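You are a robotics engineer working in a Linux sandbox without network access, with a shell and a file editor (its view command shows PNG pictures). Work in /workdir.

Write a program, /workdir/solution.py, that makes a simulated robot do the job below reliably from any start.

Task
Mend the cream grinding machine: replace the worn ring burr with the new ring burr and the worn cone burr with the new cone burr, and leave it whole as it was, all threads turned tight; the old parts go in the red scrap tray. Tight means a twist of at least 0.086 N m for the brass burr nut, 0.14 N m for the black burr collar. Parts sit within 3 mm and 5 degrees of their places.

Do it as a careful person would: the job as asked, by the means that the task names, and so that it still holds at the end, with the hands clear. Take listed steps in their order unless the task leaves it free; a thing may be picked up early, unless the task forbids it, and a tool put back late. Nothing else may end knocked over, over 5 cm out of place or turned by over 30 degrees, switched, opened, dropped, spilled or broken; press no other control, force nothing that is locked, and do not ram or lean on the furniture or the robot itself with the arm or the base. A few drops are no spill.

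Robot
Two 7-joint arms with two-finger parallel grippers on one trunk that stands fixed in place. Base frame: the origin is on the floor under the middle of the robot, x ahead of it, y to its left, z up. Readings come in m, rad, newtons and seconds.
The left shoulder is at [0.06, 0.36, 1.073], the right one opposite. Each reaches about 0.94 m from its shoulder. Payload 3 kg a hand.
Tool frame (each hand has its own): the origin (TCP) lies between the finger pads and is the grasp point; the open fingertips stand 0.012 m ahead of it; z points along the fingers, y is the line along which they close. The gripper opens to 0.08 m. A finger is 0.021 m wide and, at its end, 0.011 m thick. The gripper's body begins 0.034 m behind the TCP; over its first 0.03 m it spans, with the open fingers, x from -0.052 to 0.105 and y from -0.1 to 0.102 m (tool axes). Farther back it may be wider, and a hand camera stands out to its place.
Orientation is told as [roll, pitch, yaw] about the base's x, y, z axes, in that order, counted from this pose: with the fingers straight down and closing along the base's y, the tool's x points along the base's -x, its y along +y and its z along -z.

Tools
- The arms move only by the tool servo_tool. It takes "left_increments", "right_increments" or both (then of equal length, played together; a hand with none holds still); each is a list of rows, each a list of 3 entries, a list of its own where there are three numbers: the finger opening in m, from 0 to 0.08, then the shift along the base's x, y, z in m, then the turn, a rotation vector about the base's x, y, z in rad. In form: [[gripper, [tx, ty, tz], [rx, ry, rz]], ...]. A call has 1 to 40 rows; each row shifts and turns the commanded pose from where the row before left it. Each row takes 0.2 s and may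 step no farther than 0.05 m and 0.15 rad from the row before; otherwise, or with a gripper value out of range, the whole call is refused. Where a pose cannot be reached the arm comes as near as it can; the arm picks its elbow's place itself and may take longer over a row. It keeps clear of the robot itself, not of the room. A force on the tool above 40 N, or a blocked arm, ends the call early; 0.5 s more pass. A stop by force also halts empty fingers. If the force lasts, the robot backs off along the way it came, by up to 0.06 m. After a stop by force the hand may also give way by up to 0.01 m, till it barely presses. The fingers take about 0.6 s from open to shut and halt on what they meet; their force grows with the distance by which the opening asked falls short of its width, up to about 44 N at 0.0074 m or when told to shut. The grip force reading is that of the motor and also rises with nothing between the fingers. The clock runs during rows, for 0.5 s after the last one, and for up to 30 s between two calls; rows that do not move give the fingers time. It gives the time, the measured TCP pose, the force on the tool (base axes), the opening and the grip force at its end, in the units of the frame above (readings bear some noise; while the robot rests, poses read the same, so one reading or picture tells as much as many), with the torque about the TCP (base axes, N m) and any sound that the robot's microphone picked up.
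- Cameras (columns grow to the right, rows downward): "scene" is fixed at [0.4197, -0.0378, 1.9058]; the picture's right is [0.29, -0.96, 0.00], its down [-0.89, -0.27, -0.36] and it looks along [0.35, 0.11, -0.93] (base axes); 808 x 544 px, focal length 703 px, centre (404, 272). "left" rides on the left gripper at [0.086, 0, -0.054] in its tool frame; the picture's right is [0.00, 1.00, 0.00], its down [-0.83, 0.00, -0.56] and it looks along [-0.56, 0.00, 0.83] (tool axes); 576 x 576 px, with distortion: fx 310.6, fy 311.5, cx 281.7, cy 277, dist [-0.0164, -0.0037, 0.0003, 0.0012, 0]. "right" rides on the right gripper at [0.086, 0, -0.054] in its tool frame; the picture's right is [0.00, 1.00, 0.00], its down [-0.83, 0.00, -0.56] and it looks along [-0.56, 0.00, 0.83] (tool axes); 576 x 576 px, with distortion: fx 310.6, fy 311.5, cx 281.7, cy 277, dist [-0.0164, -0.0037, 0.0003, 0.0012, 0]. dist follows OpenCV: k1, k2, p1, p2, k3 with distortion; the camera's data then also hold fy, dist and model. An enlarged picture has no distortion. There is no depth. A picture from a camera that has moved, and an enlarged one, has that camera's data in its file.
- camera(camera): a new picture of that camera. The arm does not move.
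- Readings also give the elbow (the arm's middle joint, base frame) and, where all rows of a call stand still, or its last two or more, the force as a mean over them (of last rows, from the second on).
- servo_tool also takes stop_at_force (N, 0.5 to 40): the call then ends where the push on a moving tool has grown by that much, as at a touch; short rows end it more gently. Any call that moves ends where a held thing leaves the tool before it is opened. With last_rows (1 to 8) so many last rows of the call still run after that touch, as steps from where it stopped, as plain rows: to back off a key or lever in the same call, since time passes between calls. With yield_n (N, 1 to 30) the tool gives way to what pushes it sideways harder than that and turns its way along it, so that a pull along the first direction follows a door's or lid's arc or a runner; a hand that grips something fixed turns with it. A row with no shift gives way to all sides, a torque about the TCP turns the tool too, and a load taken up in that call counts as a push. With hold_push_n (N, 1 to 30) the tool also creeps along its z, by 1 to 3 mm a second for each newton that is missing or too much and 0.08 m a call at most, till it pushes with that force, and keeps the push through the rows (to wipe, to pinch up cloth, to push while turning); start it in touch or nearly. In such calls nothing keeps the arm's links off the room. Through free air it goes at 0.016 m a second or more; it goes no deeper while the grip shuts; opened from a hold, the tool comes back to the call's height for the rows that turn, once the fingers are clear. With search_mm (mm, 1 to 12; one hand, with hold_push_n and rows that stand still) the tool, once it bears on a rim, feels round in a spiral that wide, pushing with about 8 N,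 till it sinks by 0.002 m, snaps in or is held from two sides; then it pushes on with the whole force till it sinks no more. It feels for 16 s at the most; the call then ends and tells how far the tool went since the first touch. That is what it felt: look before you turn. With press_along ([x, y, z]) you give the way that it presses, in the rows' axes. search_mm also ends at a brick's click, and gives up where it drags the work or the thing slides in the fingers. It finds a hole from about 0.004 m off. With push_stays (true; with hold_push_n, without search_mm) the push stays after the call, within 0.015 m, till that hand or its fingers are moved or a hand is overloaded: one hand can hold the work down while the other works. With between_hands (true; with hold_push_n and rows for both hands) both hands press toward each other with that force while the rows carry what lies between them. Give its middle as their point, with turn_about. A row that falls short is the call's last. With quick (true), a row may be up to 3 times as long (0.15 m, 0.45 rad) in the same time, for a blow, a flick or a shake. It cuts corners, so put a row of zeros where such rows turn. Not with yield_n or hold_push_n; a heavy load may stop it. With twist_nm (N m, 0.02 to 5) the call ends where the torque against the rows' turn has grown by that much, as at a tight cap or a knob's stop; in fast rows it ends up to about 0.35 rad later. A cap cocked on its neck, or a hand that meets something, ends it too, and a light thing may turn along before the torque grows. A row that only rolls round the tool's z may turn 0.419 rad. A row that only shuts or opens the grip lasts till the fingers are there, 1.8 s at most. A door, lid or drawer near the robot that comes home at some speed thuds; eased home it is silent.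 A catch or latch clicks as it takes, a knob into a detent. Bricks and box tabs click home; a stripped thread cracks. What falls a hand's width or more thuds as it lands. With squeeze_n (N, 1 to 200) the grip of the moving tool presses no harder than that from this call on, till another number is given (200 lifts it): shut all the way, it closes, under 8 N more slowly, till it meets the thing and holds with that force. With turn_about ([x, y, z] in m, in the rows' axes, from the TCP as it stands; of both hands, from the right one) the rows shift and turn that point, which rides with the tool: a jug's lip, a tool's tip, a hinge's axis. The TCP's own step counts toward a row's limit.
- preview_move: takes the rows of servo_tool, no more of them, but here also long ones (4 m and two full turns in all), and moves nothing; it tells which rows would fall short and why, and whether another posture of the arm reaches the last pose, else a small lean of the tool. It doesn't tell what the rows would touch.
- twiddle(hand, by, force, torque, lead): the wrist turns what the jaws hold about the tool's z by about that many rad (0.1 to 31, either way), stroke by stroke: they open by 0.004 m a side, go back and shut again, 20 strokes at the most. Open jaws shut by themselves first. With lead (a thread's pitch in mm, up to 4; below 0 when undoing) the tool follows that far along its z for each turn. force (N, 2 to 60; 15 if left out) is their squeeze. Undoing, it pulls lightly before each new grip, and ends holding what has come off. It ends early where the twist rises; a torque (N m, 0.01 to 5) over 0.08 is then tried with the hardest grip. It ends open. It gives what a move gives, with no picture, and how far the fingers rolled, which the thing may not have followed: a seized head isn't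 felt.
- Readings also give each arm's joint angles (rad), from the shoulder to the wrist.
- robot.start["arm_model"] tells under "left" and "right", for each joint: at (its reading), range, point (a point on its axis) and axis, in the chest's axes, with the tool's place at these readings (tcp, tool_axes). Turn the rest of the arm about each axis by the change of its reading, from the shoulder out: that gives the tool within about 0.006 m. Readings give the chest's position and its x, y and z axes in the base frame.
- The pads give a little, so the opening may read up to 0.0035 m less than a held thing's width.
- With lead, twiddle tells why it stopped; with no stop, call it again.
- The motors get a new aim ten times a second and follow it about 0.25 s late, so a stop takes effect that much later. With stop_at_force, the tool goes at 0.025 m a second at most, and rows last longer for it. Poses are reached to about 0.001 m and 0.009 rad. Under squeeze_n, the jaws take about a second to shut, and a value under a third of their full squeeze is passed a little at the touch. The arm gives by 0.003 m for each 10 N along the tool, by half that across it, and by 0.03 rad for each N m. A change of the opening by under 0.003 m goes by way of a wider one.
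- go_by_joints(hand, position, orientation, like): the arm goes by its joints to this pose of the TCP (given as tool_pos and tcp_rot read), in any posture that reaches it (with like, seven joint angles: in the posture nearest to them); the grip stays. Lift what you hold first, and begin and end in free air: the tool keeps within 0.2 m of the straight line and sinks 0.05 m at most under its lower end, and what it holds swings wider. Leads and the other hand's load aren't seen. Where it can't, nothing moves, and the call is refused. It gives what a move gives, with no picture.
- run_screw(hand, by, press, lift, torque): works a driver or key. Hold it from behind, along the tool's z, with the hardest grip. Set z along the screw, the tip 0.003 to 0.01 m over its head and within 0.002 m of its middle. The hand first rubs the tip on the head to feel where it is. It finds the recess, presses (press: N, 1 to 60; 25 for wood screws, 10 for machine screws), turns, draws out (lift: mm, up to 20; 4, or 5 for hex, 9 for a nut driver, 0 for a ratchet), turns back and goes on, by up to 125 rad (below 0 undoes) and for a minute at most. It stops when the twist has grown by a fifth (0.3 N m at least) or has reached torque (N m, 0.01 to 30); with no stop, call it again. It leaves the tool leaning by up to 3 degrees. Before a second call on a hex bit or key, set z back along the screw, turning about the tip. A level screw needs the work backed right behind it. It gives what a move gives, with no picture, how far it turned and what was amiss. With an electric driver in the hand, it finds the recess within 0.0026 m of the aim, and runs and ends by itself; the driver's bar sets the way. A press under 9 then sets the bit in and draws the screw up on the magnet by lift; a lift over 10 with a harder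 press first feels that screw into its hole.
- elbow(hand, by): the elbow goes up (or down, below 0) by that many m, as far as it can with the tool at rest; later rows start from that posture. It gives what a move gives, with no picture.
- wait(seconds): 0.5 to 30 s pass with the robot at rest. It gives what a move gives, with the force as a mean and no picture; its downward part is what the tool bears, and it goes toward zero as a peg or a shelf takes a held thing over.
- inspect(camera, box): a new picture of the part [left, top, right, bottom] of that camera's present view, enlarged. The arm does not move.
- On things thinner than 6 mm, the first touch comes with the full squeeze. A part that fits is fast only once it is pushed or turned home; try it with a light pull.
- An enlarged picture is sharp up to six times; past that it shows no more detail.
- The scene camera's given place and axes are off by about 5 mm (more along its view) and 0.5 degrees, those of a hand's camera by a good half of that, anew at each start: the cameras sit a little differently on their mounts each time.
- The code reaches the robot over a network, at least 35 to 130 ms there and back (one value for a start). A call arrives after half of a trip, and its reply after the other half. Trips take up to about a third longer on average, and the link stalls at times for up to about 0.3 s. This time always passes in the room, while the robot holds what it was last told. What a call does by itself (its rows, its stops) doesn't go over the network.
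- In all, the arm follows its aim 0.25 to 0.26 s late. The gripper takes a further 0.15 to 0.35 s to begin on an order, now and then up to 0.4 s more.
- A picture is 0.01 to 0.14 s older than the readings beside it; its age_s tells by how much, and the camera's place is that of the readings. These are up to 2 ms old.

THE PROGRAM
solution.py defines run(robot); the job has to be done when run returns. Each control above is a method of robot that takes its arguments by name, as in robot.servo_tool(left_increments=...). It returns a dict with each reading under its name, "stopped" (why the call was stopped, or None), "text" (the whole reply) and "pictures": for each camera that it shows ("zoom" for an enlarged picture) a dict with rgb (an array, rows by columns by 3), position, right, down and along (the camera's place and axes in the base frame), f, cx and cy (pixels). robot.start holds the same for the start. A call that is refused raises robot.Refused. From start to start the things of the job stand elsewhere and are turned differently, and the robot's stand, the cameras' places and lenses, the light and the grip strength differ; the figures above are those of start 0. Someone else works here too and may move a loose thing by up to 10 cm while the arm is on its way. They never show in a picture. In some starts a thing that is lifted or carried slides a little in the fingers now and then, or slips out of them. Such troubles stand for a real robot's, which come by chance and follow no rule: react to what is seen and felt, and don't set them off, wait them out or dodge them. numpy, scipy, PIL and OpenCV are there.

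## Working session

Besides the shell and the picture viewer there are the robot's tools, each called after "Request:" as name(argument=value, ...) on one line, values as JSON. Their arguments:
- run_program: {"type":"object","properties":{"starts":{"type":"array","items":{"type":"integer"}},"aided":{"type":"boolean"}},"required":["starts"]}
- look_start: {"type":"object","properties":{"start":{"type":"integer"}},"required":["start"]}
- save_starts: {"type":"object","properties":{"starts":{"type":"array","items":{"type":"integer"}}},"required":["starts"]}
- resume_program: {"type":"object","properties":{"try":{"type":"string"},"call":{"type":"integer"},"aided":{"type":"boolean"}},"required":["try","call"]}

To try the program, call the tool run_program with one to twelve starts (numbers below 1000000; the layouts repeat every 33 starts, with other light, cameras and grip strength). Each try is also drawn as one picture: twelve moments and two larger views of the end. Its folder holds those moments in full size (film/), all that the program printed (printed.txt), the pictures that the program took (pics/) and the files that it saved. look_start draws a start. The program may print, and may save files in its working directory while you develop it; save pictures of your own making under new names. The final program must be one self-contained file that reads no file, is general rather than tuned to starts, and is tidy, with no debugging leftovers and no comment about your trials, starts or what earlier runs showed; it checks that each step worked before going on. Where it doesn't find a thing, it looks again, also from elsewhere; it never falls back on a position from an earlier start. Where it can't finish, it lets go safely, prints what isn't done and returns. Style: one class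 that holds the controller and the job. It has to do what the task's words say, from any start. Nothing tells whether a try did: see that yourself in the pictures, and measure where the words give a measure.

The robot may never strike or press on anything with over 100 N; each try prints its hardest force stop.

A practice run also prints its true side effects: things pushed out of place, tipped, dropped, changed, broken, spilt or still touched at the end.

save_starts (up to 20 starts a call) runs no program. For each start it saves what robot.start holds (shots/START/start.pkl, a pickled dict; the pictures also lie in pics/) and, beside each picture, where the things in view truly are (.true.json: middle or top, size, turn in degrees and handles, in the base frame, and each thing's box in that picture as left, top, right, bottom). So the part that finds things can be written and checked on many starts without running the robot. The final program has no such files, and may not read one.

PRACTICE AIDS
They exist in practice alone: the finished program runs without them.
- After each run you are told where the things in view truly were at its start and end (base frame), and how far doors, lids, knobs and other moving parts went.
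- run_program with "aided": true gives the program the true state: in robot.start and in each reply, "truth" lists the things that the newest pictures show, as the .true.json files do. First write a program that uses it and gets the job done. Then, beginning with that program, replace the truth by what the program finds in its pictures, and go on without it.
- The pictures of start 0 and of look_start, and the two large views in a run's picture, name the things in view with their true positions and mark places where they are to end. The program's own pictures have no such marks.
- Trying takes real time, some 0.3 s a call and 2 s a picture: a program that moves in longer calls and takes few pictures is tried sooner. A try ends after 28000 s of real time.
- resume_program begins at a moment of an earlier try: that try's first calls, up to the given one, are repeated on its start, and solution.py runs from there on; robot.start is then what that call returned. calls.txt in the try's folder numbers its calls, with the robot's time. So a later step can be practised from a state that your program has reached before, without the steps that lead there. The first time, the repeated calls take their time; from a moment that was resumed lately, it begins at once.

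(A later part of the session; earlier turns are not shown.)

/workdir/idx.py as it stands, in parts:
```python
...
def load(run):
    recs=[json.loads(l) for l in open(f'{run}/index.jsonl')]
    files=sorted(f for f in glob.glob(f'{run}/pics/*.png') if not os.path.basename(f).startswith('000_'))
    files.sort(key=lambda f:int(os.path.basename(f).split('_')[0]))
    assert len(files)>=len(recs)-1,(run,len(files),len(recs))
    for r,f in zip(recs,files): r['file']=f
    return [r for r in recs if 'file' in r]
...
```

Request:
run_program(starts=[99,100,101,103,104,105,111,114,117,126,129,131], aided=true)

```text
start 99: the program ran to its end; ended at 1312 s after 693 calls; force stops 0; side effects: none; picture: runs/015_start99/film.png
truly, at the start (base frame, m): new cone burr middle [0.655, 0.193, 0.764], turned -126.0 degrees; new ring burr middle [0.823, 0.285, 0.764], turned -32.0 degrees; bean hopper middle [0.763, 0.06, 0.923], turned -90.0 degrees; black burr collar middle [0.763, 0.06, 0.885], turned -90.0 degrees; walnut hopper lid middle [0.763, 0.06, 0.955], turned -90.0 degrees; scrap top [0.858, -0.185, 0.756], turned -90.0 degrees
truly, at the end (base frame, m): new cone burr middle [0.762, 0.058, 0.879], turned -119.0 degrees; new ring burr middle [0.762, 0.059, 0.876], turned -47.0 degrees; bean hopper middle [0.675, 0.359, 0.783], turned -69.0 degrees; brass burr nut middle [0.762, 0.058, 0.899], turned -172.0 degrees; black burr collar middle [0.762, 0.058, 0.885], turned 107.0 degrees; walnut hopper lid middle [0.675, 0.359, 0.815], turned -69.0 degrees; worn ring burr middle [0.855, -0.225, 0.768], turned -106.0 degrees; worn cone burr middle [0.84, -0.167, 0.768], turned -157.0 degrees; scrap top [0.857, -0.185, 0.756],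 turned -90.0 degrees
the nut holds against a twist of 0.16 N m
the collar holds against a twist of 0.22 N m
the machine is hard to make out
the machine is hard to make out
the machine is hard to make out
the machine is hard to make out
the machine is hard to make out
the machine is hard to make out
the machine is hard to make out
the machine is hard to make out
the machine is hard to make out
stopped: the collar did not get to the machine
not done: the collar to the machine, the hopper to the machine

start 100: the program ran to its end; ended at 759 s after 436 calls; force stops 0; side effects: none; picture: runs/015_start100/film.png
truly, at the start (base frame, m): new cone burr middle [0.568, 0.128, 0.759], turned -32.0 degrees; new ring burr middle [0.727, 0.151, 0.764], turned -79.0 degrees; bean hopper middle [0.713, 0.01, 0.923], turned -90.0 degrees; black burr collar middle [0.713, 0.01, 0.885], turned -90.0 degrees; walnut hopper lid middle [0.713, 0.01, 0.955], turned -90.0 degrees; scrap top [0.808, -0.235, 0.756], turned -90.0 degrees; cream grinding machine middle [0.695, 0.009, 0.826], turned -90.0 degrees
truly, at the end (base frame, m): new cone burr middle [0.712, 0.01, 0.879], turned 124.0 degrees; new ring burr middle [0.713, 0.01, 0.876], turned -31.0 degrees; bean hopper middle [0.712, 0.01, 0.923], turned -91.0 degrees; black burr collar middle [0.713, 0.01, 0.885], turned 100.0 degrees; walnut hopper lid middle [0.712, 0.01, 0.955], turned -91.0 degrees; worn ring burr middle [0.807, -0.27, 0.768], turned 152.0 degrees; worn cone burr middle [0.807, -0.208, 0.768], turned -35.0 degrees; scrap top [0.808, -0.235, 0.756], turned -90.0 degrees
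the nut holds against a twist of 0.16 N m
the collar holds against a twist of 0.22 N m
the machine is mended

start 101: the program ran to its end; ended at 65 s after 46 calls; force stops 0; side effects: none; picture: runs/015_start101/film.png
truly, at the start (base frame, m): new cone burr middle [0.649, 0.266, 0.764], turned -123.0 degrees; new ring burr middle [0.756, 0.156, 0.764], turned 102.0 degrees; bean hopper middle [0.763, 0.06, 0.923], turned -90.0 degrees; black burr collar middle [0.763, 0.06, 0.885], turned -90.0 degrees; walnut hopper lid middle [0.763, 0.06, 0.955], turned -90.0 degrees; scrap top [0.858, -0.185, 0.756], turned -90.0 degrees; cream grinding machine middle [0.745, 0.059, 0.826], turned -90.0 degrees
truly, at the end (base frame, m): new cone burr middle [0.649, 0.266, 0.764], turned -123.0 degrees; new ring burr middle [0.756, 0.156, 0.764], turned 102.0 degrees; bean hopper middle [0.763, 0.06, 0.923], turned -90.0 degrees; black burr collar middle [0.763, 0.06, 0.885], turned -90.0 degrees; walnut hopper lid middle [0.763, 0.06, 0.955], turned -90.0 degrees; scrap top [0.858, -0.185, 0.756], turned -90.0 degrees
stopped: the right camera does not make out the machine
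not done: the worn ring to the tray, the worn cone to the tray, the new cone to the machine, the new ring to the machine

start 103: the program ran to its end; ended at 835 s after 476 calls; force stops 0; side effects: none; picture: runs/015_start103/film.png
truly, at the start (base frame, m): new cone burr middle [0.744, 0.211, 0.764], turned -43.0 degrees; new ring burr middle [0.825, 0.164, 0.764], turned -152.0 degrees; bean hopper middle [0.763, -0.04, 0.923], turned -90.0 degrees; black burr collar middle [0.763, -0.04, 0.885], turned -90.0 degrees; walnut hopper lid middle [0.763, -0.04, 0.955], turned -90.0 degrees; scrap top [0.858, -0.285, 0.756], turned -90.0 degrees
truly, at the end (base frame, m): new cone burr middle [0.763, -0.039, 0.879], turned -17.0 degrees; new ring burr middle [0.763, -0.039, 0.876], turned 143.0 degrees; bean hopper middle [0.763, -0.04, 0.923], turned -91.0 degrees; brass burr nut middle [0.763, -0.04, 0.899], turned -160.0 degrees; black burr collar middle [0.763, -0.04, 0.885], turned 115.0 degrees; walnut hopper lid middle [0.763, -0.04, 0.955], turned -91.0 degrees; worn ring burr middle [0.856, -0.324, 0.768], turned -53.0 degrees; worn cone burr middle [0.839, -0.259, 0.768], turned -118.0 degrees; scrap top [0.858, -0.285, 0.756], turned -90.0 degrees
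the nut holds against a twist of 0.16 N m
the collar holds against a twist of 0.22 N m
the machine is mended

start 104: the program ran to its end; ended at 1106 s after 618 calls; force stops 0; side effects: none; picture: runs/015_start104/film.png
truly, at the start (base frame, m): new cone burr middle [0.759, 0.021, 0.764], turned -59.0 degrees; new ring burr middle [0.813, 0.113, 0.764], turned -168.0 degrees; bean hopper middle [0.713, -0.09, 0.923], turned -90.0 degrees; black burr collar middle [0.713, -0.09, 0.885], turned -90.0 degrees; walnut hopper lid middle [0.713, -0.09, 0.955], turned -90.0 degrees; scrap top [0.808, -0.335, 0.756], turned -90.0 degrees
truly, at the end (base frame, m): new cone burr middle [0.712, -0.09, 0.879], turned 2.0 degrees; new ring burr middle [0.712, -0.09, 0.876], turned 178.0 degrees; bean hopper middle [0.712, -0.09, 0.923], turned -91.0 degrees; brass burr nut middle [0.713, -0.09, 0.899], turned 152.0 degrees; black burr collar middle [0.713, -0.09, 0.885], turned -68.0 degrees; walnut hopper lid middle [0.712, -0.09, 0.955], turned -91.0 degrees; worn ring burr middle [0.809, -0.301, 0.768], turned -22.0 degrees; worn cone burr middle [0.808, -0.363, 0.768], turned -27.0 degrees; scrap top [0.808, -0.335, 0.756], turned -90.0 degrees
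the nut holds against a twist of 0.16 N m
the collar holds against a twist of 0.22 N m
the machine is hard to make out
the machine is hard to make out
the machine is hard to make out
the machine is hard to make out
the machine is hard to make out
the collar holds against a twist of 0.22 N m
the machine is mended

start 105: the program ran to its end; ended at 862 s after 498 calls; force stops 0; side effects: none; picture: runs/015_start105/film.png
truly, at the start (base frame, m): new cone burr middle [0.833, 0.067, 0.764], turned 75.0 degrees; new ring burr middle [0.732, 0.213, 0.764], turned -129.0 degrees; bean hopper middle [0.763, -0.04, 0.923], turned -90.0 degrees; black burr collar middle [0.763, -0.04, 0.885], turned -90.0 degrees; walnut hopper lid middle [0.763, -0.04, 0.955], turned -90.0 degrees; scrap top [0.858, -0.285, 0.756], turned -90.0 degrees
truly, at the end (base frame, m): bean hopper middle [0.764, -0.04, 0.923], turned -91.0 degrees; black burr collar middle [0.764, -0.039, 0.885], turned 110.0 degrees; walnut hopper lid middle [0.764, -0.04, 0.955], turned -91.0 degrees; worn ring burr middle [0.858, -0.316, 0.768], turned -40.0 degrees; worn cone burr middle [0.838, -0.252, 0.768], turned -118.0 degrees; scrap top [0.858, -0.285, 0.756], turned -90.0 degrees
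the nut holds against a twist of 0.16 N m
the new ring slipped out of the right hand
the collar holds against a twist of 0.22 N m
the machine is mended

start 111: the program ran to its end; ended at 658 s after 352 calls; force stops 0; side effects: none; picture: runs/015_start111/film.png
truly, at the start (base frame, m): new cone burr middle [0.668, 0.245, 0.764], turned -105.0 degrees; new ring burr middle [0.568, 0.239, 0.76], turned 64.0 degrees; bean hopper middle [0.713, 0.06, 0.923], turned -90.0 degrees; black burr collar middle [0.713, 0.06, 0.885], turned -90.0 degrees; walnut hopper lid middle [0.713, 0.06, 0.955], turned -90.0 degrees; scrap top [0.808, -0.185, 0.756], turned -90.0 degrees; red scrap tray middle [0.808, -0.185, 0.765], turned -90.0 degrees
truly, at the end (base frame, m): new cone burr middle [0.713, 0.06, 0.879], turned -121.0 degrees; new ring burr middle [0.571, 0.232, 0.762], turned 60.0 degrees; bean hopper middle [0.637, -0.106, 0.783], turned -96.0 degrees; brass burr nut middle [0.713, 0.06, 0.899], turned -118.0 degrees; black burr collar middle [0.65, -0.239, 0.771], turned -65.0 degrees; walnut hopper lid middle [0.637, -0.106, 0.815], turned -96.0 degrees; worn ring burr middle [0.809, -0.15, 0.768], turned -35.0 degrees; worn cone burr middle [0.807, -0.212, 0.768], turned -39.0 degrees; scrap top [0.808, -0.185, 0.756], turned -90.0 degrees
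the nut slipped out of the left hand
the nut holds against a twist of 0.16 N m
stopped: there is no room to set the new ring down
not done: the new ring to the machine, the collar to the machine, the hopper to the machine

start 114: the program ran to its end; ended at 370 s after 203 calls; force stops 0; side effects: none; picture: runs/015_start114/film.png
truly, at the start (base frame, m): new cone burr middle [0.688, -0.08, 0.764], turned -74.0 degrees; new ring burr middle [0.647, 0.165, 0.764], turned -131.0 degrees; bean hopper middle [0.713, 0.01, 0.923], turned -90.0 degrees; black burr collar middle [0.713, 0.01, 0.885], turned -90.0 degrees; walnut hopper lid middle [0.713, 0.01, 0.955], turned -90.0 degrees; scrap top [0.808, -0.235, 0.756], turned -90.0 degrees; cream grinding machine middle [0.695, 0.01, 0.826], turned -90.0 degrees
truly, at the end (base frame, m): new cone burr middle [0.688, -0.08, 0.764], turned -74.0 degrees; new ring burr middle [0.647, 0.165, 0.764], turned -131.0 degrees; bean hopper middle [0.65, -0.157, 0.783], turned -84.0 degrees; brass burr nut middle [0.794, -0.109, 0.76], turned 94.0 degrees; black burr collar middle [0.626, -0.29, 0.771], turned -80.0 degrees; walnut hopper lid middle [0.65, -0.157, 0.815], turned -84.0 degrees; worn ring burr middle [0.81, -0.2, 0.768], turned -35.0 degrees; worn cone burr middle [0.806, -0.263, 0.768], turned 153.0 degrees; scrap top [0.808, -0.235, 0.756], turned -90.0 degrees
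stopped: neither hand can get at the new cone
not done: the new cone to the machine, the nut to the machine, the new ring to the machine, the collar to the machine, the hopper to the machine

start 117: the program ran to its end; ended at 1059 s after 609 calls; force stops 1, the hardest at 40 N; side effects: none; picture: runs/015_start117/film.png
truly, at the start (base frame, m): new cone burr middle [0.76, 0.257, 0.764], turned 20.0 degrees; new ring burr middle [0.721, 0.153, 0.764], turned 50.0 degrees; bean hopper middle [0.763, 0.01, 0.923], turned -90.0 degrees; black burr collar middle [0.763, 0.01, 0.885], turned -90.0 degrees; walnut hopper lid middle [0.763, 0.01, 0.955], turned -90.0 degrees; scrap top [0.858, -0.235, 0.756], turned -90.0 degrees; cream grinding machine middle [0.745, 0.009, 0.826], turned -90.0 degrees
truly, at the end (base frame, m): new cone burr middle [0.766, 0.009, 0.879], turned 4.0 degrees; new ring burr middle [0.765, 0.009, 0.876], turned 85.0 degrees; bean hopper middle [0.7, -0.195, 0.783], turned -101.0 degrees; brass burr nut middle [0.765, 0.009, 0.899], turned -174.0 degrees; black burr collar middle [0.765, 0.009, 0.885], turned -42.0 degrees; worn ring burr middle [0.859, -0.277, 0.768], turned -53.0 degrees; worn cone burr middle [0.841, -0.22, 0.768], turned -105.0 degrees; scrap top [0.859, -0.236, 0.756], turned -90.0 degrees; cream grinding machine middle [0.747, 0.009, 0.826], turned -91.0 degrees; burr service board middle [0.784, 0.009, 0.746], turned -90.0 degrees; red scrap tray middle [0.859, -0.236, 0.765], turned -90.0 degrees; cream t-shirt middle [1.092, -0.23, 0.776]; burr service leaflet middle [1.099, 0.184, 0.873], turned -92.0 degrees
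the nut holds against a twist of 0.16 N m
the collar holds against a twist of 0.22 N m
the collar holds against a twist of 0.22 N m
the machine is hard to make out
stopped: the collar did not get to the machine
not done: the collar to the machine, the hopper to the machine

start 126: the program ran to its end; ended at 787 s after 455 calls; force stops 0; side effects: none; picture: runs/015_start126/film.png
truly, at the start (base frame, m): new cone burr middle [0.665, 0.114, 0.764], turned 45.0 degrees; new ring burr middle [0.636, 0.254, 0.764], turned -81.0 degrees; bean hopper middle [0.713, 0.01, 0.923], turned -90.0 degrees; black burr collar middle [0.713, 0.01, 0.885], turned -90.0 degrees; walnut hopper lid middle [0.713, 0.01, 0.955], turned -90.0 degrees; scrap top [0.808, -0.235, 0.756], turned -90.0 degrees
truly, at the end (base frame, m): new cone burr middle [0.713, 0.009, 0.879], turned 97.0 degrees; new ring burr middle [0.713, 0.01, 0.876], turned -96.0 degrees; bean hopper middle [0.713, 0.009, 0.923], turned -91.0 degrees; black burr collar middle [0.713, 0.01, 0.885], turned 116.0 degrees; walnut hopper lid middle [0.713, 0.009, 0.955], turned -91.0 degrees; worn ring burr middle [0.807, -0.27, 0.768], turned 152.0 degrees; worn cone burr middle [0.808, -0.209, 0.768], turned -36.0 degrees; scrap top [0.808, -0.235, 0.756], turned -90.0 degrees
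the nut holds against a twist of 0.16 N m
the collar holds against a twist of 0.22 N m
the machine is mended

start 129: the program ran to its end; ended at 776 s after 450 calls; force stops 0; side effects: none; picture: runs/015_start129/film.png
truly, at the start (base frame, m): new cone burr middle [0.799, 0.225, 0.764], turned -134.0 degrees; new ring burr middle [0.84, 0.106, 0.764], turned 6.0 degrees; bean hopper middle [0.763, -0.04, 0.923], turned -90.0 degrees; black burr collar middle [0.763, -0.04, 0.885], turned -90.0 degrees; walnut hopper lid middle [0.763, -0.04, 0.955], turned -90.0 degrees; scrap top [0.858, -0.285, 0.756], turned -90.0 degrees
truly, at the end (base frame, m): bean hopper middle [0.763, -0.04, 0.923], turned -91.0 degrees; black burr collar middle [0.763, -0.04, 0.885], turned 115.0 degrees; walnut hopper lid middle [0.763, -0.04, 0.955], turned -91.0 degrees; worn ring burr middle [0.857, -0.325, 0.768], turned -39.0 degrees; worn cone burr middle [0.839, -0.259, 0.768], turned -118.0 degrees; scrap top [0.858, -0.285, 0.756], turned -90.0 degrees
the nut holds against a twist of 0.16 N m
the collar holds against a twist of 0.22 N m
the machine is mended

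start 131: the program ran to its end; ended at 346 s after 195 calls; force stops 0; side effects: none; picture: runs/015_start131/film.png
truly, at the start (base frame, m): new cone burr middle [0.806, 0.061, 0.764], turned 150.0 degrees; new ring burr middle [0.799, 0.177, 0.764], turned -113.0 degrees; bean hopper middle [0.763, -0.04, 0.923], turned -90.0 degrees; black burr collar middle [0.763, -0.04, 0.885], turned -90.0 degrees; walnut hopper lid middle [0.763, -0.04, 0.955], turned -90.0 degrees; scrap top [0.858, -0.285, 0.756], turned -90.0 degrees; cream grinding machine middle [0.745, -0.04, 0.826], turned -90.0 degrees
truly, at the end (base frame, m): new cone burr middle [0.806, 0.061, 0.764], turned 150.0 degrees; new ring burr middle [0.799, 0.177, 0.764], turned -113.0 degrees; bean hopper middle [0.687, -0.209, 0.783], turned -85.0 degrees; brass burr nut middle [0.75, -0.005, 0.872], turned -164.0 degrees; black burr collar middle [0.7, -0.341, 0.771], turned -150.0 degrees; walnut hopper lid middle [0.687, -0.209, 0.815], turned -85.0 degrees; worn ring burr middle [0.857, -0.324, 0.768], turned -54.0 degrees; worn cone burr middle [0.762, -0.04, 0.879], turned -90.0 degrees; scrap top [0.858, -0.285, 0.756], turned -90.0 degrees; bench coffee mill middle [0.2, 0.677, 1.004], turned -180.0 degrees
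the nut slipped out of the right hand
stopped: neither hand can get at the nut
not done: the worn cone to the tray, the new cone to the machine, the nut to the machine, the new ring to the machine, the collar to the machine, the hopper to the machine
```

```bash
cd /workdir && cat > lg.sh <<'EOF'
#!/bin/bash
# lg.sh run-glob  from-pattern  nlines  [all]
f=$(ls -d runs/$1 | tail -1)/log.txt
if [ -n "$4" ]; then grep -m1 -A100000 -- "$2" $f; else grep -m1 -A100000 -- "$2" $f | grep -v "^  #[0-9]* [0-9.]* "; fi | sed "s/(0\.[0-9]*, 0\.[0-9]*, 0\.[0-9]*) foot/foot/; s/close_up//; s/ burr//g" | head -$3 | cut -c1-${W:-230}
EOF
chmod +x lg.sh; for s in 99 104 117; do echo == $s; ./lg.sh 015_start$s "collar holds" 22; done
```

```text
== 99
SAY the collar holds against a twist of 0.22 N m
  #428 PIC 61 left zoom fit>find_on_machine>look_at_machine>
      locate ['collar'] foot [0.7615 0.0599 0.8654] moved [ 0.  -0.3 -0.4] lean 0.1 seen 0.87 [('black collar', [0.762, 0.06, 0.885], 0.866, 0)]
    -> has_colour ['collar'] False
      locate ['collar'] foot [0.7615 0.0599 0.8655] moved [-0.  -0.2 -8.4] lean 0.1 seen 0.84 [('black collar', [0.762, 0.06, 0.885], 0.866, 0)]
    -> has_colour ['collar'] False
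      locate ['collar'] foot [0.7593 0.0543 0.8762] moved [-2.2 -5.8 -5.7] lean 10.1 seen 0.37 [('black collar', [0.762, 0.06, 0.885], 0.866, 0)]
    -> has_colour ['collar'] False
      locate ['collar'] foot [0.7637 0.0598 0.8833] moved [ 2.2 -0.3 -6.5] lean 9.6 seen 0.29 [('black collar', [0.762, 0.06, 0.885], 0.866, 0)]
    -> has_colour ['collar'] False
      locate ['collar'] foot [0.7586 0.0599 0.9013] moved [-2.9 -0.3  3.5] lean 9.8 seen 0.23 [('black collar', [0.762, 0.06, 0.885], 0.866, 0)]
    -> has_colour ['collar'] False
      locate ['collar'] foot [0.7596 0.0618 0.9051] moved [-1.9  1.6 -0.8] lean 7.3 seen 0.23 [('black collar', [0.762, 0.06, 0.885], 0.866, 0)]
    -> has_colour ['collar'] False
  #429 PIC 62 left zoom fit>find_on_machine>look_at> cpu5.1
      locate ['collar'] foot [0.7616 0.0599 0.8653] moved [ 0.1 -0.3 -1.6] lean 0.1 seen 0.83 [('black collar', [0.762, 0.06, 0.885], 0.866, 0)]
    -> has_colour ['collar'] False
    -> look_at ['left', 'collar'] False
    -> find_on_machine ['left', 'collar'] False
  #432 PIC 63 left zoom find>find_on_machine>look_at_machine>
      locate ['collar'] foot [0.7615 0.0598 0.8654] moved [ 0.1 -0.3 -0.5] lean 0.1 seen 0.88 [('black collar', [0.762, 0.06, 0.885], 0.866, 0)]
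    -> has_colour ['collar'] False
== 104
SAY the collar holds against a twist of 0.22 N m
  #383 PIC 56 left zoom fit>find_on_machine>look_at_machine>
      locate ['collar'] foot [ 0.7127 -0.0907  0.8658] moved [ 0.1 -0.3 -0.4] lean 0.1 seen 0.9 [('black collar', [0.713, -0.09, 0.885], 0.866, 0)]
    -> has_colour ['collar'] False
      locate ['collar'] foot [ 0.7127 -0.0906  0.8658] moved [ 0.1 -0.2 -8.3] lean 0.2 seen 0.87 [('black collar', [0.713, -0.09, 0.885], 0.866, 0)]
    -> has_colour ['collar'] False
      locate ['collar'] foot [ 0.7085 -0.094   0.8738] moved [-4.1 -3.6 -8.4] lean 6.8 seen 0.48 [('black collar', [0.713, -0.09, 0.885], 0.866, 0)]
    -> has_colour ['collar'] False
      locate ['collar'] foot [ 0.7152 -0.0953  0.8833] moved [ 2.6 -4.9 -6.9] lean 16.6 seen 0.39 [('black collar', [0.713, -0.09, 0.885], 0.866, 0)]
    -> has_colour ['collar'] False
      locate ['collar'] foot [ 0.7061 -0.0867  0.8929] moved [-6.5  3.7 -5.3] lean 14.6 seen 0.25 [('black collar', [0.713, -0.09, 0.885], 0.866, 0)]
    -> has_colour ['collar'] False
      locate ['collar'] foot [ 0.7079 -0.0895  0.9077] moved [-4.7  0.9  1.5] lean 10.2 seen 0.21 [('black collar', [0.713, -0.09, 0.885], 0.866, 0)]
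    -> has_colour ['collar'] False
  #384 PIC 57 left zoom fit>find_on_machine>look_at> cpu3.8
      locate ['collar'] foot [ 0.7129 -0.0907  0.8657] moved [ 0.3 -0.3 -1.5] lean 0.1 seen 0.87 [('black collar', [0.713, -0.09, 0.885], 0.866, 0)]
    -> has_colour ['collar'] False
    -> look_at ['left', 'collar'] False
    -> find_on_machine ['left', 'collar'] False
  #387 PIC 58 left zoom find>find_on_machine>look_at_machine>
      locate ['collar'] foot [ 0.7128 -0.0906  0.8657] moved [ 0.2 -0.2 -0.5] lean 0.2 seen 0.92 [('black collar', [0.713, -0.09, 0.885], 0.866, 0)]
    -> has_colour ['collar'] False
== 117
SAY the collar holds against a twist of 0.22 N m
  #396 PIC 55 left zoom fit>find_on_machine>look_at_machine>
      locate ['collar'] foot [0.7659 0.0088 0.8651] moved [ 0.6 -0.1 -0.6] lean 0.1 seen 0.88 [('black collar', [0.766, 0.009, 0.885], 0.866, 0)]
    -> has_colour ['collar'] False
      locate ['collar'] foot [0.7659 0.0088 0.8651] moved [ 0.6 -0.1 -8.6] lean 0.1 seen 0.85 [('black collar', [0.766, 0.009, 0.885], 0.866, 0)]
    -> has_colour ['collar'] False
      locate ['collar'] foot [0.7643 0.0094 0.8714] moved [ -1.    0.4 -10.3] lean 2.3 seen 0.47 [('black collar', [0.766, 0.009, 0.885], 0.866, 0)]
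    -> has_colour ['collar'] False
      locate ['collar'] foot [0.7687 0.0055 0.8827] moved [ 3.3 -3.5 -7. ] lean 16.0 seen 0.35 [('black collar', [0.766, 0.009, 0.885], 0.866, 0)]
    -> has_colour ['collar'] False
      locate ['collar'] foot [0.7644 0.0095 0.9022] moved [-0.9  0.5  4.5] lean 8.6 seen 0.27 [('black collar', [0.766, 0.009, 0.885], 0.866, 0)]
    -> has_colour ['collar'] False
      locate ['collar'] foot [0.7639 0.0109 0.9049] moved [-1.5  1.9 -0.8] lean 7.7 seen 0.25 [('black collar', [0.766, 0.009, 0.885], 0.866, 0)]
    -> has_colour ['collar'] False
  #397 PIC 56 left zoom fit>find_on_machine>look_at> cpu3.9
      locate ['collar'] foot [0.766  0.0089 0.8649] moved [ 0.7 -0.1 -1.8] lean 0.0 seen 0.84 [('black collar', [0.766, 0.009, 0.885], 0.866, 0)]
    -> has_colour ['collar'] False
    -> look_at ['left', 'collar'] False
    -> find_on_machine ['left', 'collar'] False
  #400 PIC 57 left zoom find>find_on_machine>look_at_machine>
      locate ['collar'] foot [0.766  0.0088 0.8651] moved [ 0.6 -0.1 -0.6] lean 0.1 seen 0.89 [('black collar', [0.766, 0.009, 0.885], 0.866, 0)]
    -> has_colour ['collar'] False
```

```bash
cd /workdir && cat > pv.py <<'EOF'
# pv.py out cols size run:k run:k ...
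import sys, glob, idx, cv2, numpy as np
out,cols,size=sys.argv[1],int(sys.argv[2]),int(sys.argv[3])
ims=[]
for a in sys.argv[4:]:
    run,ks=a.split(':'); run=sorted(glob.glob('runs/'+run))[-1]; recs=idx.load(run)
    for k in ks.split(','):
        r=recs[int(k)]; im=cv2.imread(r['file'])
        if r['hand']!='scene': im=im[::-1,::-1].copy()
        s=size/max(im.shape[:2]); im=cv2.resize(im,None,fx=s,fy=s,interpolation=cv2.INTER_AREA if s<1 else cv2.INTER_CUBIC)
        c=np.zeros((size,size,3),np.uint8); c[:im.shape[0],:im.shape[1]]=im[:size,:size]
        t=f"{run[5:].replace('start','')}:{k} {r['hand'][0]} {r['tag'].replace('>close_up','').split('>')[-1]}"
        cv2.putText(c,t,(4,14),0,0.45,(0,0,0),3); cv2.putText(c,t,(4,14),0,0.45,(0,255,255),1); ims.append(c)
while len(ims)%cols: ims.append(np.zeros_like(ims[0]))
cv2.imwrite(out,np.vstack([np.hstack(ims[i:i+cols]) for i in range(0,len(ims),cols)]))
EOF
python3 pv.py v/a.png 4 300 015_start99:27,28,29,61 015_start104:56 015_start117:55 015_start100:56 015_start103:60; for s in 101; do ./lg.sh 015_start$s "calibrate \['left" 50 | grep -v "PIC"; done
```

```text
    -> calibrate ['left'] [0.7632 0.0598 0.7523]
      locate ['collar', 'hopper'] foot [0.7544 0.0601 0.756 ] moved [-8.8  0.3  3.7] lean 0.0 seen 0.95 [('bean hopper', [0.763, 0.06, 0.923], 0.892, 0)]
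      locate ['collar', 'hopper'] foot [0.7544 0.0601 0.756 ] moved [-0. -0.  0.] lean 0.0 seen 0.95 [('bean hopper', [0.763, 0.06, 0.923], 0.892, 0)]
      locate ['collar', 'hopper'] foot [0.7577 0.0639 0.7548] moved [ 3.3  3.8 -1.2] lean 0.0 seen 0.43 [('bean hopper', [0.763, 0.06, 0.923], 0.892, 0)]
      locate ['collar', 'hopper'] foot [0.7567 0.0646 0.7558] moved [ 2.4  4.5 -0.2] lean 0.0 seen 0.36 [('bean hopper', [0.763, 0.06, 0.923], 0.892, 0)]
      locate ['collar', 'hopper'] foot [0.7548 0.065  0.7534] moved [ 0.4  4.9 -2.6] lean 0.0 seen 0.91 [('bean hopper', [0.763, 0.06, 0.923], 0.892, 0)]
      locate ['collar', 'hopper'] foot [0.7548 0.065  0.7534] moved [ 0. -0. -0.] lean 0.0 seen 0.91 [('bean hopper', [0.763, 0.06, 0.923], 0.892, 0)]
      locate ['collar', 'hopper'] foot [0.754  0.0592 0.754 ] moved [-0.8 -5.8  0.6] lean 0.0 seen 0.94 [('bean hopper', [0.763, 0.06, 0.923], 0.892, 0)]
      locate ['collar', 'hopper'] foot [0.754  0.0591 0.754 ] moved [-0.1 -0.1  0.1] lean 0.0 seen 0.95 [('bean hopper', [0.763, 0.06, 0.923], 0.892, 0)]
      locate ['collar', 'hopper'] foot [0.7606 0.0565 0.7506] moved [ 6.6 -2.6 -3.5] lean 0.0 seen 0.6 [('bean hopper', [0.763, 0.06, 0.923], 0.892, 0)]
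      locate ['collar', 'hopper'] foot [0.7594 0.0551 0.755 ] moved [ 5.4 -4.   0.9] lean 0.0 seen 0.34 [('bean hopper', [0.763, 0.06, 0.923], 0.892, 0)]
      locate ['collar', 'hopper'] foot [0.7557 0.0544 0.7541] moved [ 1.7 -4.8  0. ] lean 0.0 seen 0.94 [('bean hopper', [0.763, 0.06, 0.923], 0.892, 0)]
      locate ['collar', 'hopper'] foot [0.7557 0.0542 0.7542] moved [-0.  -0.2  0.1] lean 0.0 seen 0.94 [('bean hopper', [0.763, 0.06, 0.923], 0.892, 0)]
      locate ['collar', 'hopper'] foot [0.7602 0.061  0.7505] moved [ 4.5  6.8 -3.7] lean 0.0 seen 0.56 [('bean hopper', [0.763, 0.06, 0.923], 0.892, 0)]
      locate ['collar', 'hopper'] foot [0.7531 0.0594 0.7563] moved [-2.6  5.2  2.1] lean 0.0 seen 0.35 [('bean hopper', [0.763, 0.06, 0.923], 0.892, 0)]
      locate ['collar', 'hopper'] foot [0.7537 0.0593 0.7537] moved [-2.   5.1 -0.5] lean 0.0 seen 0.9 [('bean hopper', [0.763, 0.06, 0.923], 0.892, 0)]
      locate ['collar', 'hopper'] foot [0.7538 0.0594 0.7537] moved [ 0.  0. -0.] lean 0.0 seen 0.9 [('bean hopper', [0.763, 0.06, 0.923], 0.892, 0)]
SAY stopped: the right camera does not make out the machine
SAY not done: the worn ring to the tray, the worn cone to the tray, the new cone to the machine, the new ring to the machine
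```

View /workdir/v/a.png

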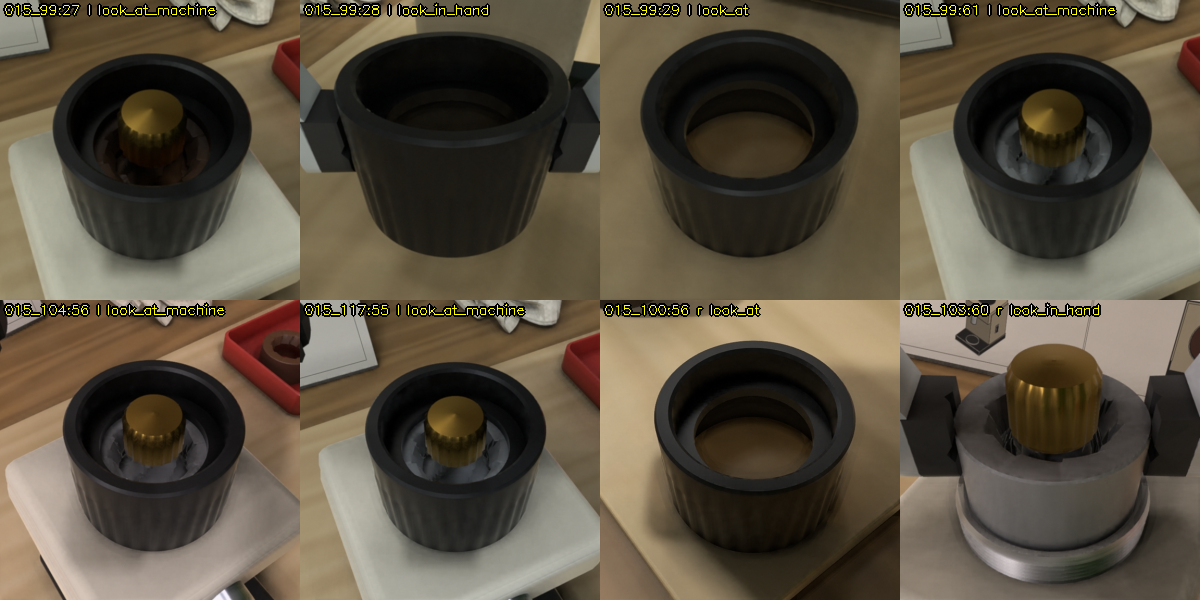

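```bash
cd /workdir && W=250 ./lg.sh 015_start111 "BEGIN bring new ring" 75 all; grep -n "stopped\|force of\| 40" runs/015_start117/log.txt | grep -v "stop_at_force\|twist_nm" | cut -c1-400 | head
```

```text
BEGIN bring new ring machine
  #324 601.2 fetch>place_machine>look_at_machine>set_fingers r n1 p[0.4784, -0.4006, 1.1039] e[-1.6, -0.7, 0.8] r[0.001, 0.002, -0.007] F[-0.22, -0.07, 0.05] T0.02 w0.0797 g0.0  
  #325 604.5 fetch>place_machine>look_at_machine>go>go l n13 p[0.4793, 0.4011, 1.1031] e[-0.7, 1.0, 0.0] r[-0.002, 0.0, 0.0] F[-0.3, 0.48, 0.24] T0.01 w0.0793 g0.0  
  #326 608.1 fetch>place_machine>look_at_machine>go r n15 p[0.7127, 0.0602, 0.9513] e[-0.2, 0.2, 3.3] r[-0.004, 0.0, 0.564] F[0.29, 0.55, -0.09] T0.0 w0.0797 g0.0  
  #327 PIC 53 right zoom fetch>place_machine>look_at_machine>
      locate ['seat', 'shaft', 'cone', 'nut'] foot [0.7128 0.0601 0.7519] moved [-0.1  0.1 -0.1] lean 0.0 seen 0.86 [('brass nut', [0.713, 0.06, 0.899], 0.891, 0)]
    -> place_machine ['right'] True
BEGIN pick right new ring
  #328 609.6 fetch>pick>set_fingers r n1 p[0.7127, 0.0599, 0.9513] e[-0.2, -0.1, 3.3] r[-0.002, 0.0, 0.564] F[0.0, -0.09, -0.18] T0.0 w0.0656 g0.1  
  #329 615.0 fetch>pick>go r n23 p[0.5589, 0.2381, 0.831] e[-3.1, -0.8, 1.1] r[0.0, 0.438, 3.133] F[-0.05, 0.14, -0.35] T-0.02 w0.0656 g0.0  
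  #330 PIC 54 right zoom fetch>pick>look_at>
      locate ['ring'] foot [0.5719 0.2393 0.7489] moved [-0.1  0.4  0.3] lean 24.5 seen 0.99 [('new ring', [0.567, 0.239, 0.76], 0.736, 25)]
    -> has_colour ['new ring'] True
    -> look_at ['right', 'new ring'] True
  #331 617.0 fetch>pick>close_on>home_in r n5 p[0.5602, 0.2376, 0.7962] e[-1.7, -1.7, 1.5] r[0.0, 0.438, 3.133] F[-0.06, 0.22, -0.05] T-0.03 w0.0656 g0.0  
  #332 618.0 fetch>pick>close_on>home_in r n2 p[0.5612, 0.2391, 0.7952] e[-2.1, -1.5, 1.7] r[0.0, 0.438, 3.142] F[0.3, -0.4, 0.1] T-0.01 w0.0656 g0.0  
  #333 619.6 fetch>pick>close_on>feel r n5 p[0.5613, 0.2392, 0.7721] e[-2.0, -1.4, 1.1] r[0.0, 0.438, 3.142] F[0.5, -0.4, -0.2] T0.0 w0.0656 g0.0 {'stop_at_force': 4.0} 
  #334 620.8 fetch>pick>close_on>home_in r n3 p[0.5601, 0.2375, 0.7706] e[-1.8, -1.8, 0.4] r[0.001, 0.438, 3.133] F[-0.25, 0.21, -0.08] T-0.01 w0.0656 g0.1  
  #335 621.9 fetch>pick>close_on>home_in r n2 p[0.5617, 0.2393, 0.7708] e[-1.6, -1.4, 0.9] r[0.0, 0.438, 3.142] F[0.1, 0.6, -0.8] T0.05 w0.0656 g0.0  
  #336 623.5 fetch>pick>close_on>grip>set_fingers r n1 p[0.5614, 0.2389, 0.7707] e[-1.9, -1.8, 0.8] r[0.0, 0.436, 3.142] F[0.06, -0.11, 0.14] T-0.02 w0.0452 g26.5 {'squeeze_n': 30} 
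  #337 625.0 fetch>pick r n4 p[0.5618, 0.2399, 0.8001] e[-1.5, -0.8, 0.2] r[0.002, 0.436, 3.142] F[0.8, 0.4, -0.7] T-0.01 w0.0452 g26.1  
BEGIN fit right new ring
  #338 627.0 fit>go r n24 p[0.5677, 0.2339, 0.9414] e[-145.1, 173.8, -9.1] r[-0.004, 0.426, 3.047] F[-0.1, -1.1, -0.8] T0.01 w0.0452 g26.5  right hand out of reach, approached as far as the arm can: row 6 (row 6: the arm would meet the other arm; sho
BEGIN set_down right new ring [0.6132 0.2047 0.7755 0.     0.     1.5706]
  #339 628.3 put_down>set_down>go r n11 p[0.5679, 0.2338, 0.9413] e[-45.3, 29.1, 105.8] r[-0.003, 0.427, 3.047] F[0.5, 0.0, -1.2] T0.01 w0.0452 g26.3  right hand out of reach, approached as far as the arm can: row 1 (row 1: the arm would meet the oth
BEGIN set_down right new ring [0.6132 0.2047 0.7755 0.     0.     1.5706]
  #340 629.7 put_down>set_down>go r n11 p[0.5679, 0.2337, 0.9413] e[-45.3, 29.0, 105.8] r[-0.003, 0.427, 3.047] F[-0.1, -0.2, -0.3] T0.02 w0.0452 g26.6  right hand out of reach, approached as far as the arm can: row 1 (row 1: the arm would meet the o
BEGIN set_down right new ring [0.6132 0.2047 0.7755 0.     0.     1.5706]
  #341 631.2 put_down>set_down>go r n11 p[0.5679, 0.2338, 0.9413] e[-45.3, 29.1, 105.8] r[-0.003, 0.427, 3.047] F[-0.5, 0.1, -0.6] T0.0 w0.0452 g26.8  right hand out of reach, approached as far as the arm can: row 1 (row 1: the arm would meet the oth
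BEGIN set_down right new ring [0.6132 0.2047 0.7755 0.     0.     1.5706]
  #342 632.7 put_down>set_down>go r n11 p[0.5679, 0.2338, 0.9413] e[-45.3, 29.1, 105.8] r[-0.003, 0.427, 3.047] F[-0.3, -0.1, -0.5] T0.0 w0.0452 g26.4  right hand out of reach, approached as far as the arm can: row 1 (row 1: the arm would meet the ot
SAY stopped: there is no room to set the new ring down
BEGIN set_down right new ring [ 0.6132  0.1927  0.7755  0.      0.     -0.6287]
  #343 634.1 put_down>set_down>go r n27 p[0.5679, 0.2338, 0.9413] e[-45.3, 41.1, 105.8] r[-0.003, 0.427, 3.047] F[0.3, -0.5, -0.9] T0.03 w0.0452 g26.9  right hand out of reach, approached as far as the arm can: row 1 (row 1: the arm would meet the ot
BEGIN set_down right new ring [ 0.6132  0.1927  0.7755  0.      0.     -0.6287]
  #344 635.4 put_down>set_down>go r n27 p[0.5679, 0.2338, 0.9413] e[-45.3, 41.1, 105.8] r[-0.003, 0.427, 3.047] F[0.0, 0.1, -0.9] T0.01 w0.0452 g26.4  right hand out of reach, approached as far as the arm can: row 1 (row 1: the arm would meet the oth
BEGIN set_down right new ring [ 0.6132  0.1927  0.7755  0.      0.     -0.6287]
  #345 636.5 put_down>set_down>go r n27 p[0.5679, 0.2338, 0.9413] e[-45.3, 41.1, 105.8] r[-0.003, 0.427, 3.047] F[-0.7, 0.7, -0.8] T0.01 w0.0452 g26.4  right hand out of reach, approached as far as the arm can: row 1 (row 1: the arm would meet the ot
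BEGIN set_down right new ring [ 0.6132  0.1927  0.7755  0.      0.     -0.6287]
  #346 637.8 put_down>set_down>go r n27 p[0.5679, 0.2338, 0.9413] e[-45.3, 41.1, 105.8] r[-0.003, 0.427, 3.047] F[0.0, 1.1, -0.4] T0.03 w0.0452 g26.4  right hand out of reach, approached as far as the arm can: row 1 (row 1: the arm would meet the oth
  #347 646.4 _run_code>withdraw>feel r n40 p[0.5678, 0.2335, 0.7845] e[-0.1, -0.3, 1.0] r[-0.003, 0.427, 3.047] F[-0.1, -0.6, -1.2] T-0.01 w0.0452 g25.9 {'stop_at_force': 3.0} 
  #348 647.9 _run_code>withdraw>feel r n8 p[0.5678, 0.2335, 0.7746] e[-0.1, -0.3, 22.6] r[-0.003, 0.427, 3.047] F[-0.9, -0.2, -0.1] T0.02 w0.0452 g26.8 {'stop_at_force': 3.0} stopped in row 4 (right hand): the force on the tool changed by as much as 
  #349 649.4 let_go>release>set_fingers r n1 p[0.5679, 0.2335, 0.7746] e[0.0, -0.3, 0.0] r[-0.003, 0.426, 3.047] F[0.08, 0.11, -0.2] T0.01 w0.0569 g0.1  
  #350 651.2 _run_code>withdraw>let_go r n6 p[0.5682, 0.2335, 0.8343] e[0.3, -0.3, -0.3] r[-0.003, 0.426, 3.047] F[0.11, -0.16, 0.02] T-0.03 w0.0569 g0.1  
  #351 656.7 _run_code>withdraw>go r n24 p[0.4777, -0.3998, 1.1042] e[-2.3, 0.1, 1.1] r[0.003, 0.0, 0.0] F[-0.16, -0.41, -0.01] T0.01 w0.0569 g0.0  
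  #352 657.8 _run_code>withdraw>go l n2 p[0.4797, 0.4008, 1.103] e[-0.3, 0.7, -0.1] r[-0.002, 0.0, 0.0] F[-0.21, 0.07, 0.09] T0.02 w0.0793 g0.2  
SAY not done: the new ring to the machine, the collar to the machine, the hopper to the machine
322:  #221 PIC 40 left zoom fetch>pick>look_at>close_up
330:  #225 401.5 fetch>pick>close_on>home_in l n3 p[0.7629, 0.2539, 0.7787] e[2.6, -2.3, 1.0] r[0.0, 0.003, -0.196] F[-0.24, -0.35, -0.03] T-0.02 w0.0408 g0.1  
331:  #226 402.4 fetch>pick>close_on>home_in l n2 p[0.7615, 0.2553, 0.7779] e[3.4, -2.7, 1.1] r[0.0, 0.003, -0.194] F[0.7, 0.4, 0.5] T0.01 w0.0408 g0.1  
332:  #227 403.4 fetch>pick>close_on>home_in l n2 p[0.7605, 0.2558, 0.7777] e[3.1, -2.8, 1.0] r[0.0, 0.003, -0.194] F[-0.9, 0.7, -0.3] T0.03 w0.0408 g0.0  
333:  #228 405.0 fetch>pick>close_on>grip>set_fingers l n1 p[0.7604, 0.2556, 0.7781] e[3.0, -3.0, 1.4] r[-0.004, -0.005, -0.194] F[-0.37, -0.08, 0.8] T0.03 w0.0192 g29.7 {'squeeze_n': 30} 
334:  #229 406.3 fetch>pick l n4 p[0.7602, 0.2557, 0.8079] e[2.8, -2.9, 1.2] r[0.0, 0.0, -0.194] F[0.0, -0.3, -0.8] T0.01 w0.0192 g29.7  
471:  #336 588.5 fit>feel_round l n2 p[0.7649, 0.0093, 0.8879] e[-0.5, 0.9, -7.9] r[-0.007, 0.0, -0.463] F[-0.79, 0.82, 4.03] T0.0 w0.0451 g30.3 {'hold_push_n': 8, 'search_mm': 3} the left tool went since the first touch: [-0.0005, 0.0003, -0.0079] | stopped in row 2 (left hand): it sank and bears again, or is held from two sides; the commanded pose is now the measured one
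948:      locate ['collar'] (0.002, 0.003, 0.09) foot [ 0.7561 -0.0433  0.8647] moved [-1.3 -1.7  0.8] lean 40.0 seen 0.69 
1204:      locate ['collar'] (0.002, 0.003, 0.09) foot [ 0.7583 -0.0442  0.8676] moved [5.7 2.9 0.6] lean 40.8 seen 0.54 
1247:SAY stopped: the collar did not get to the machine
```

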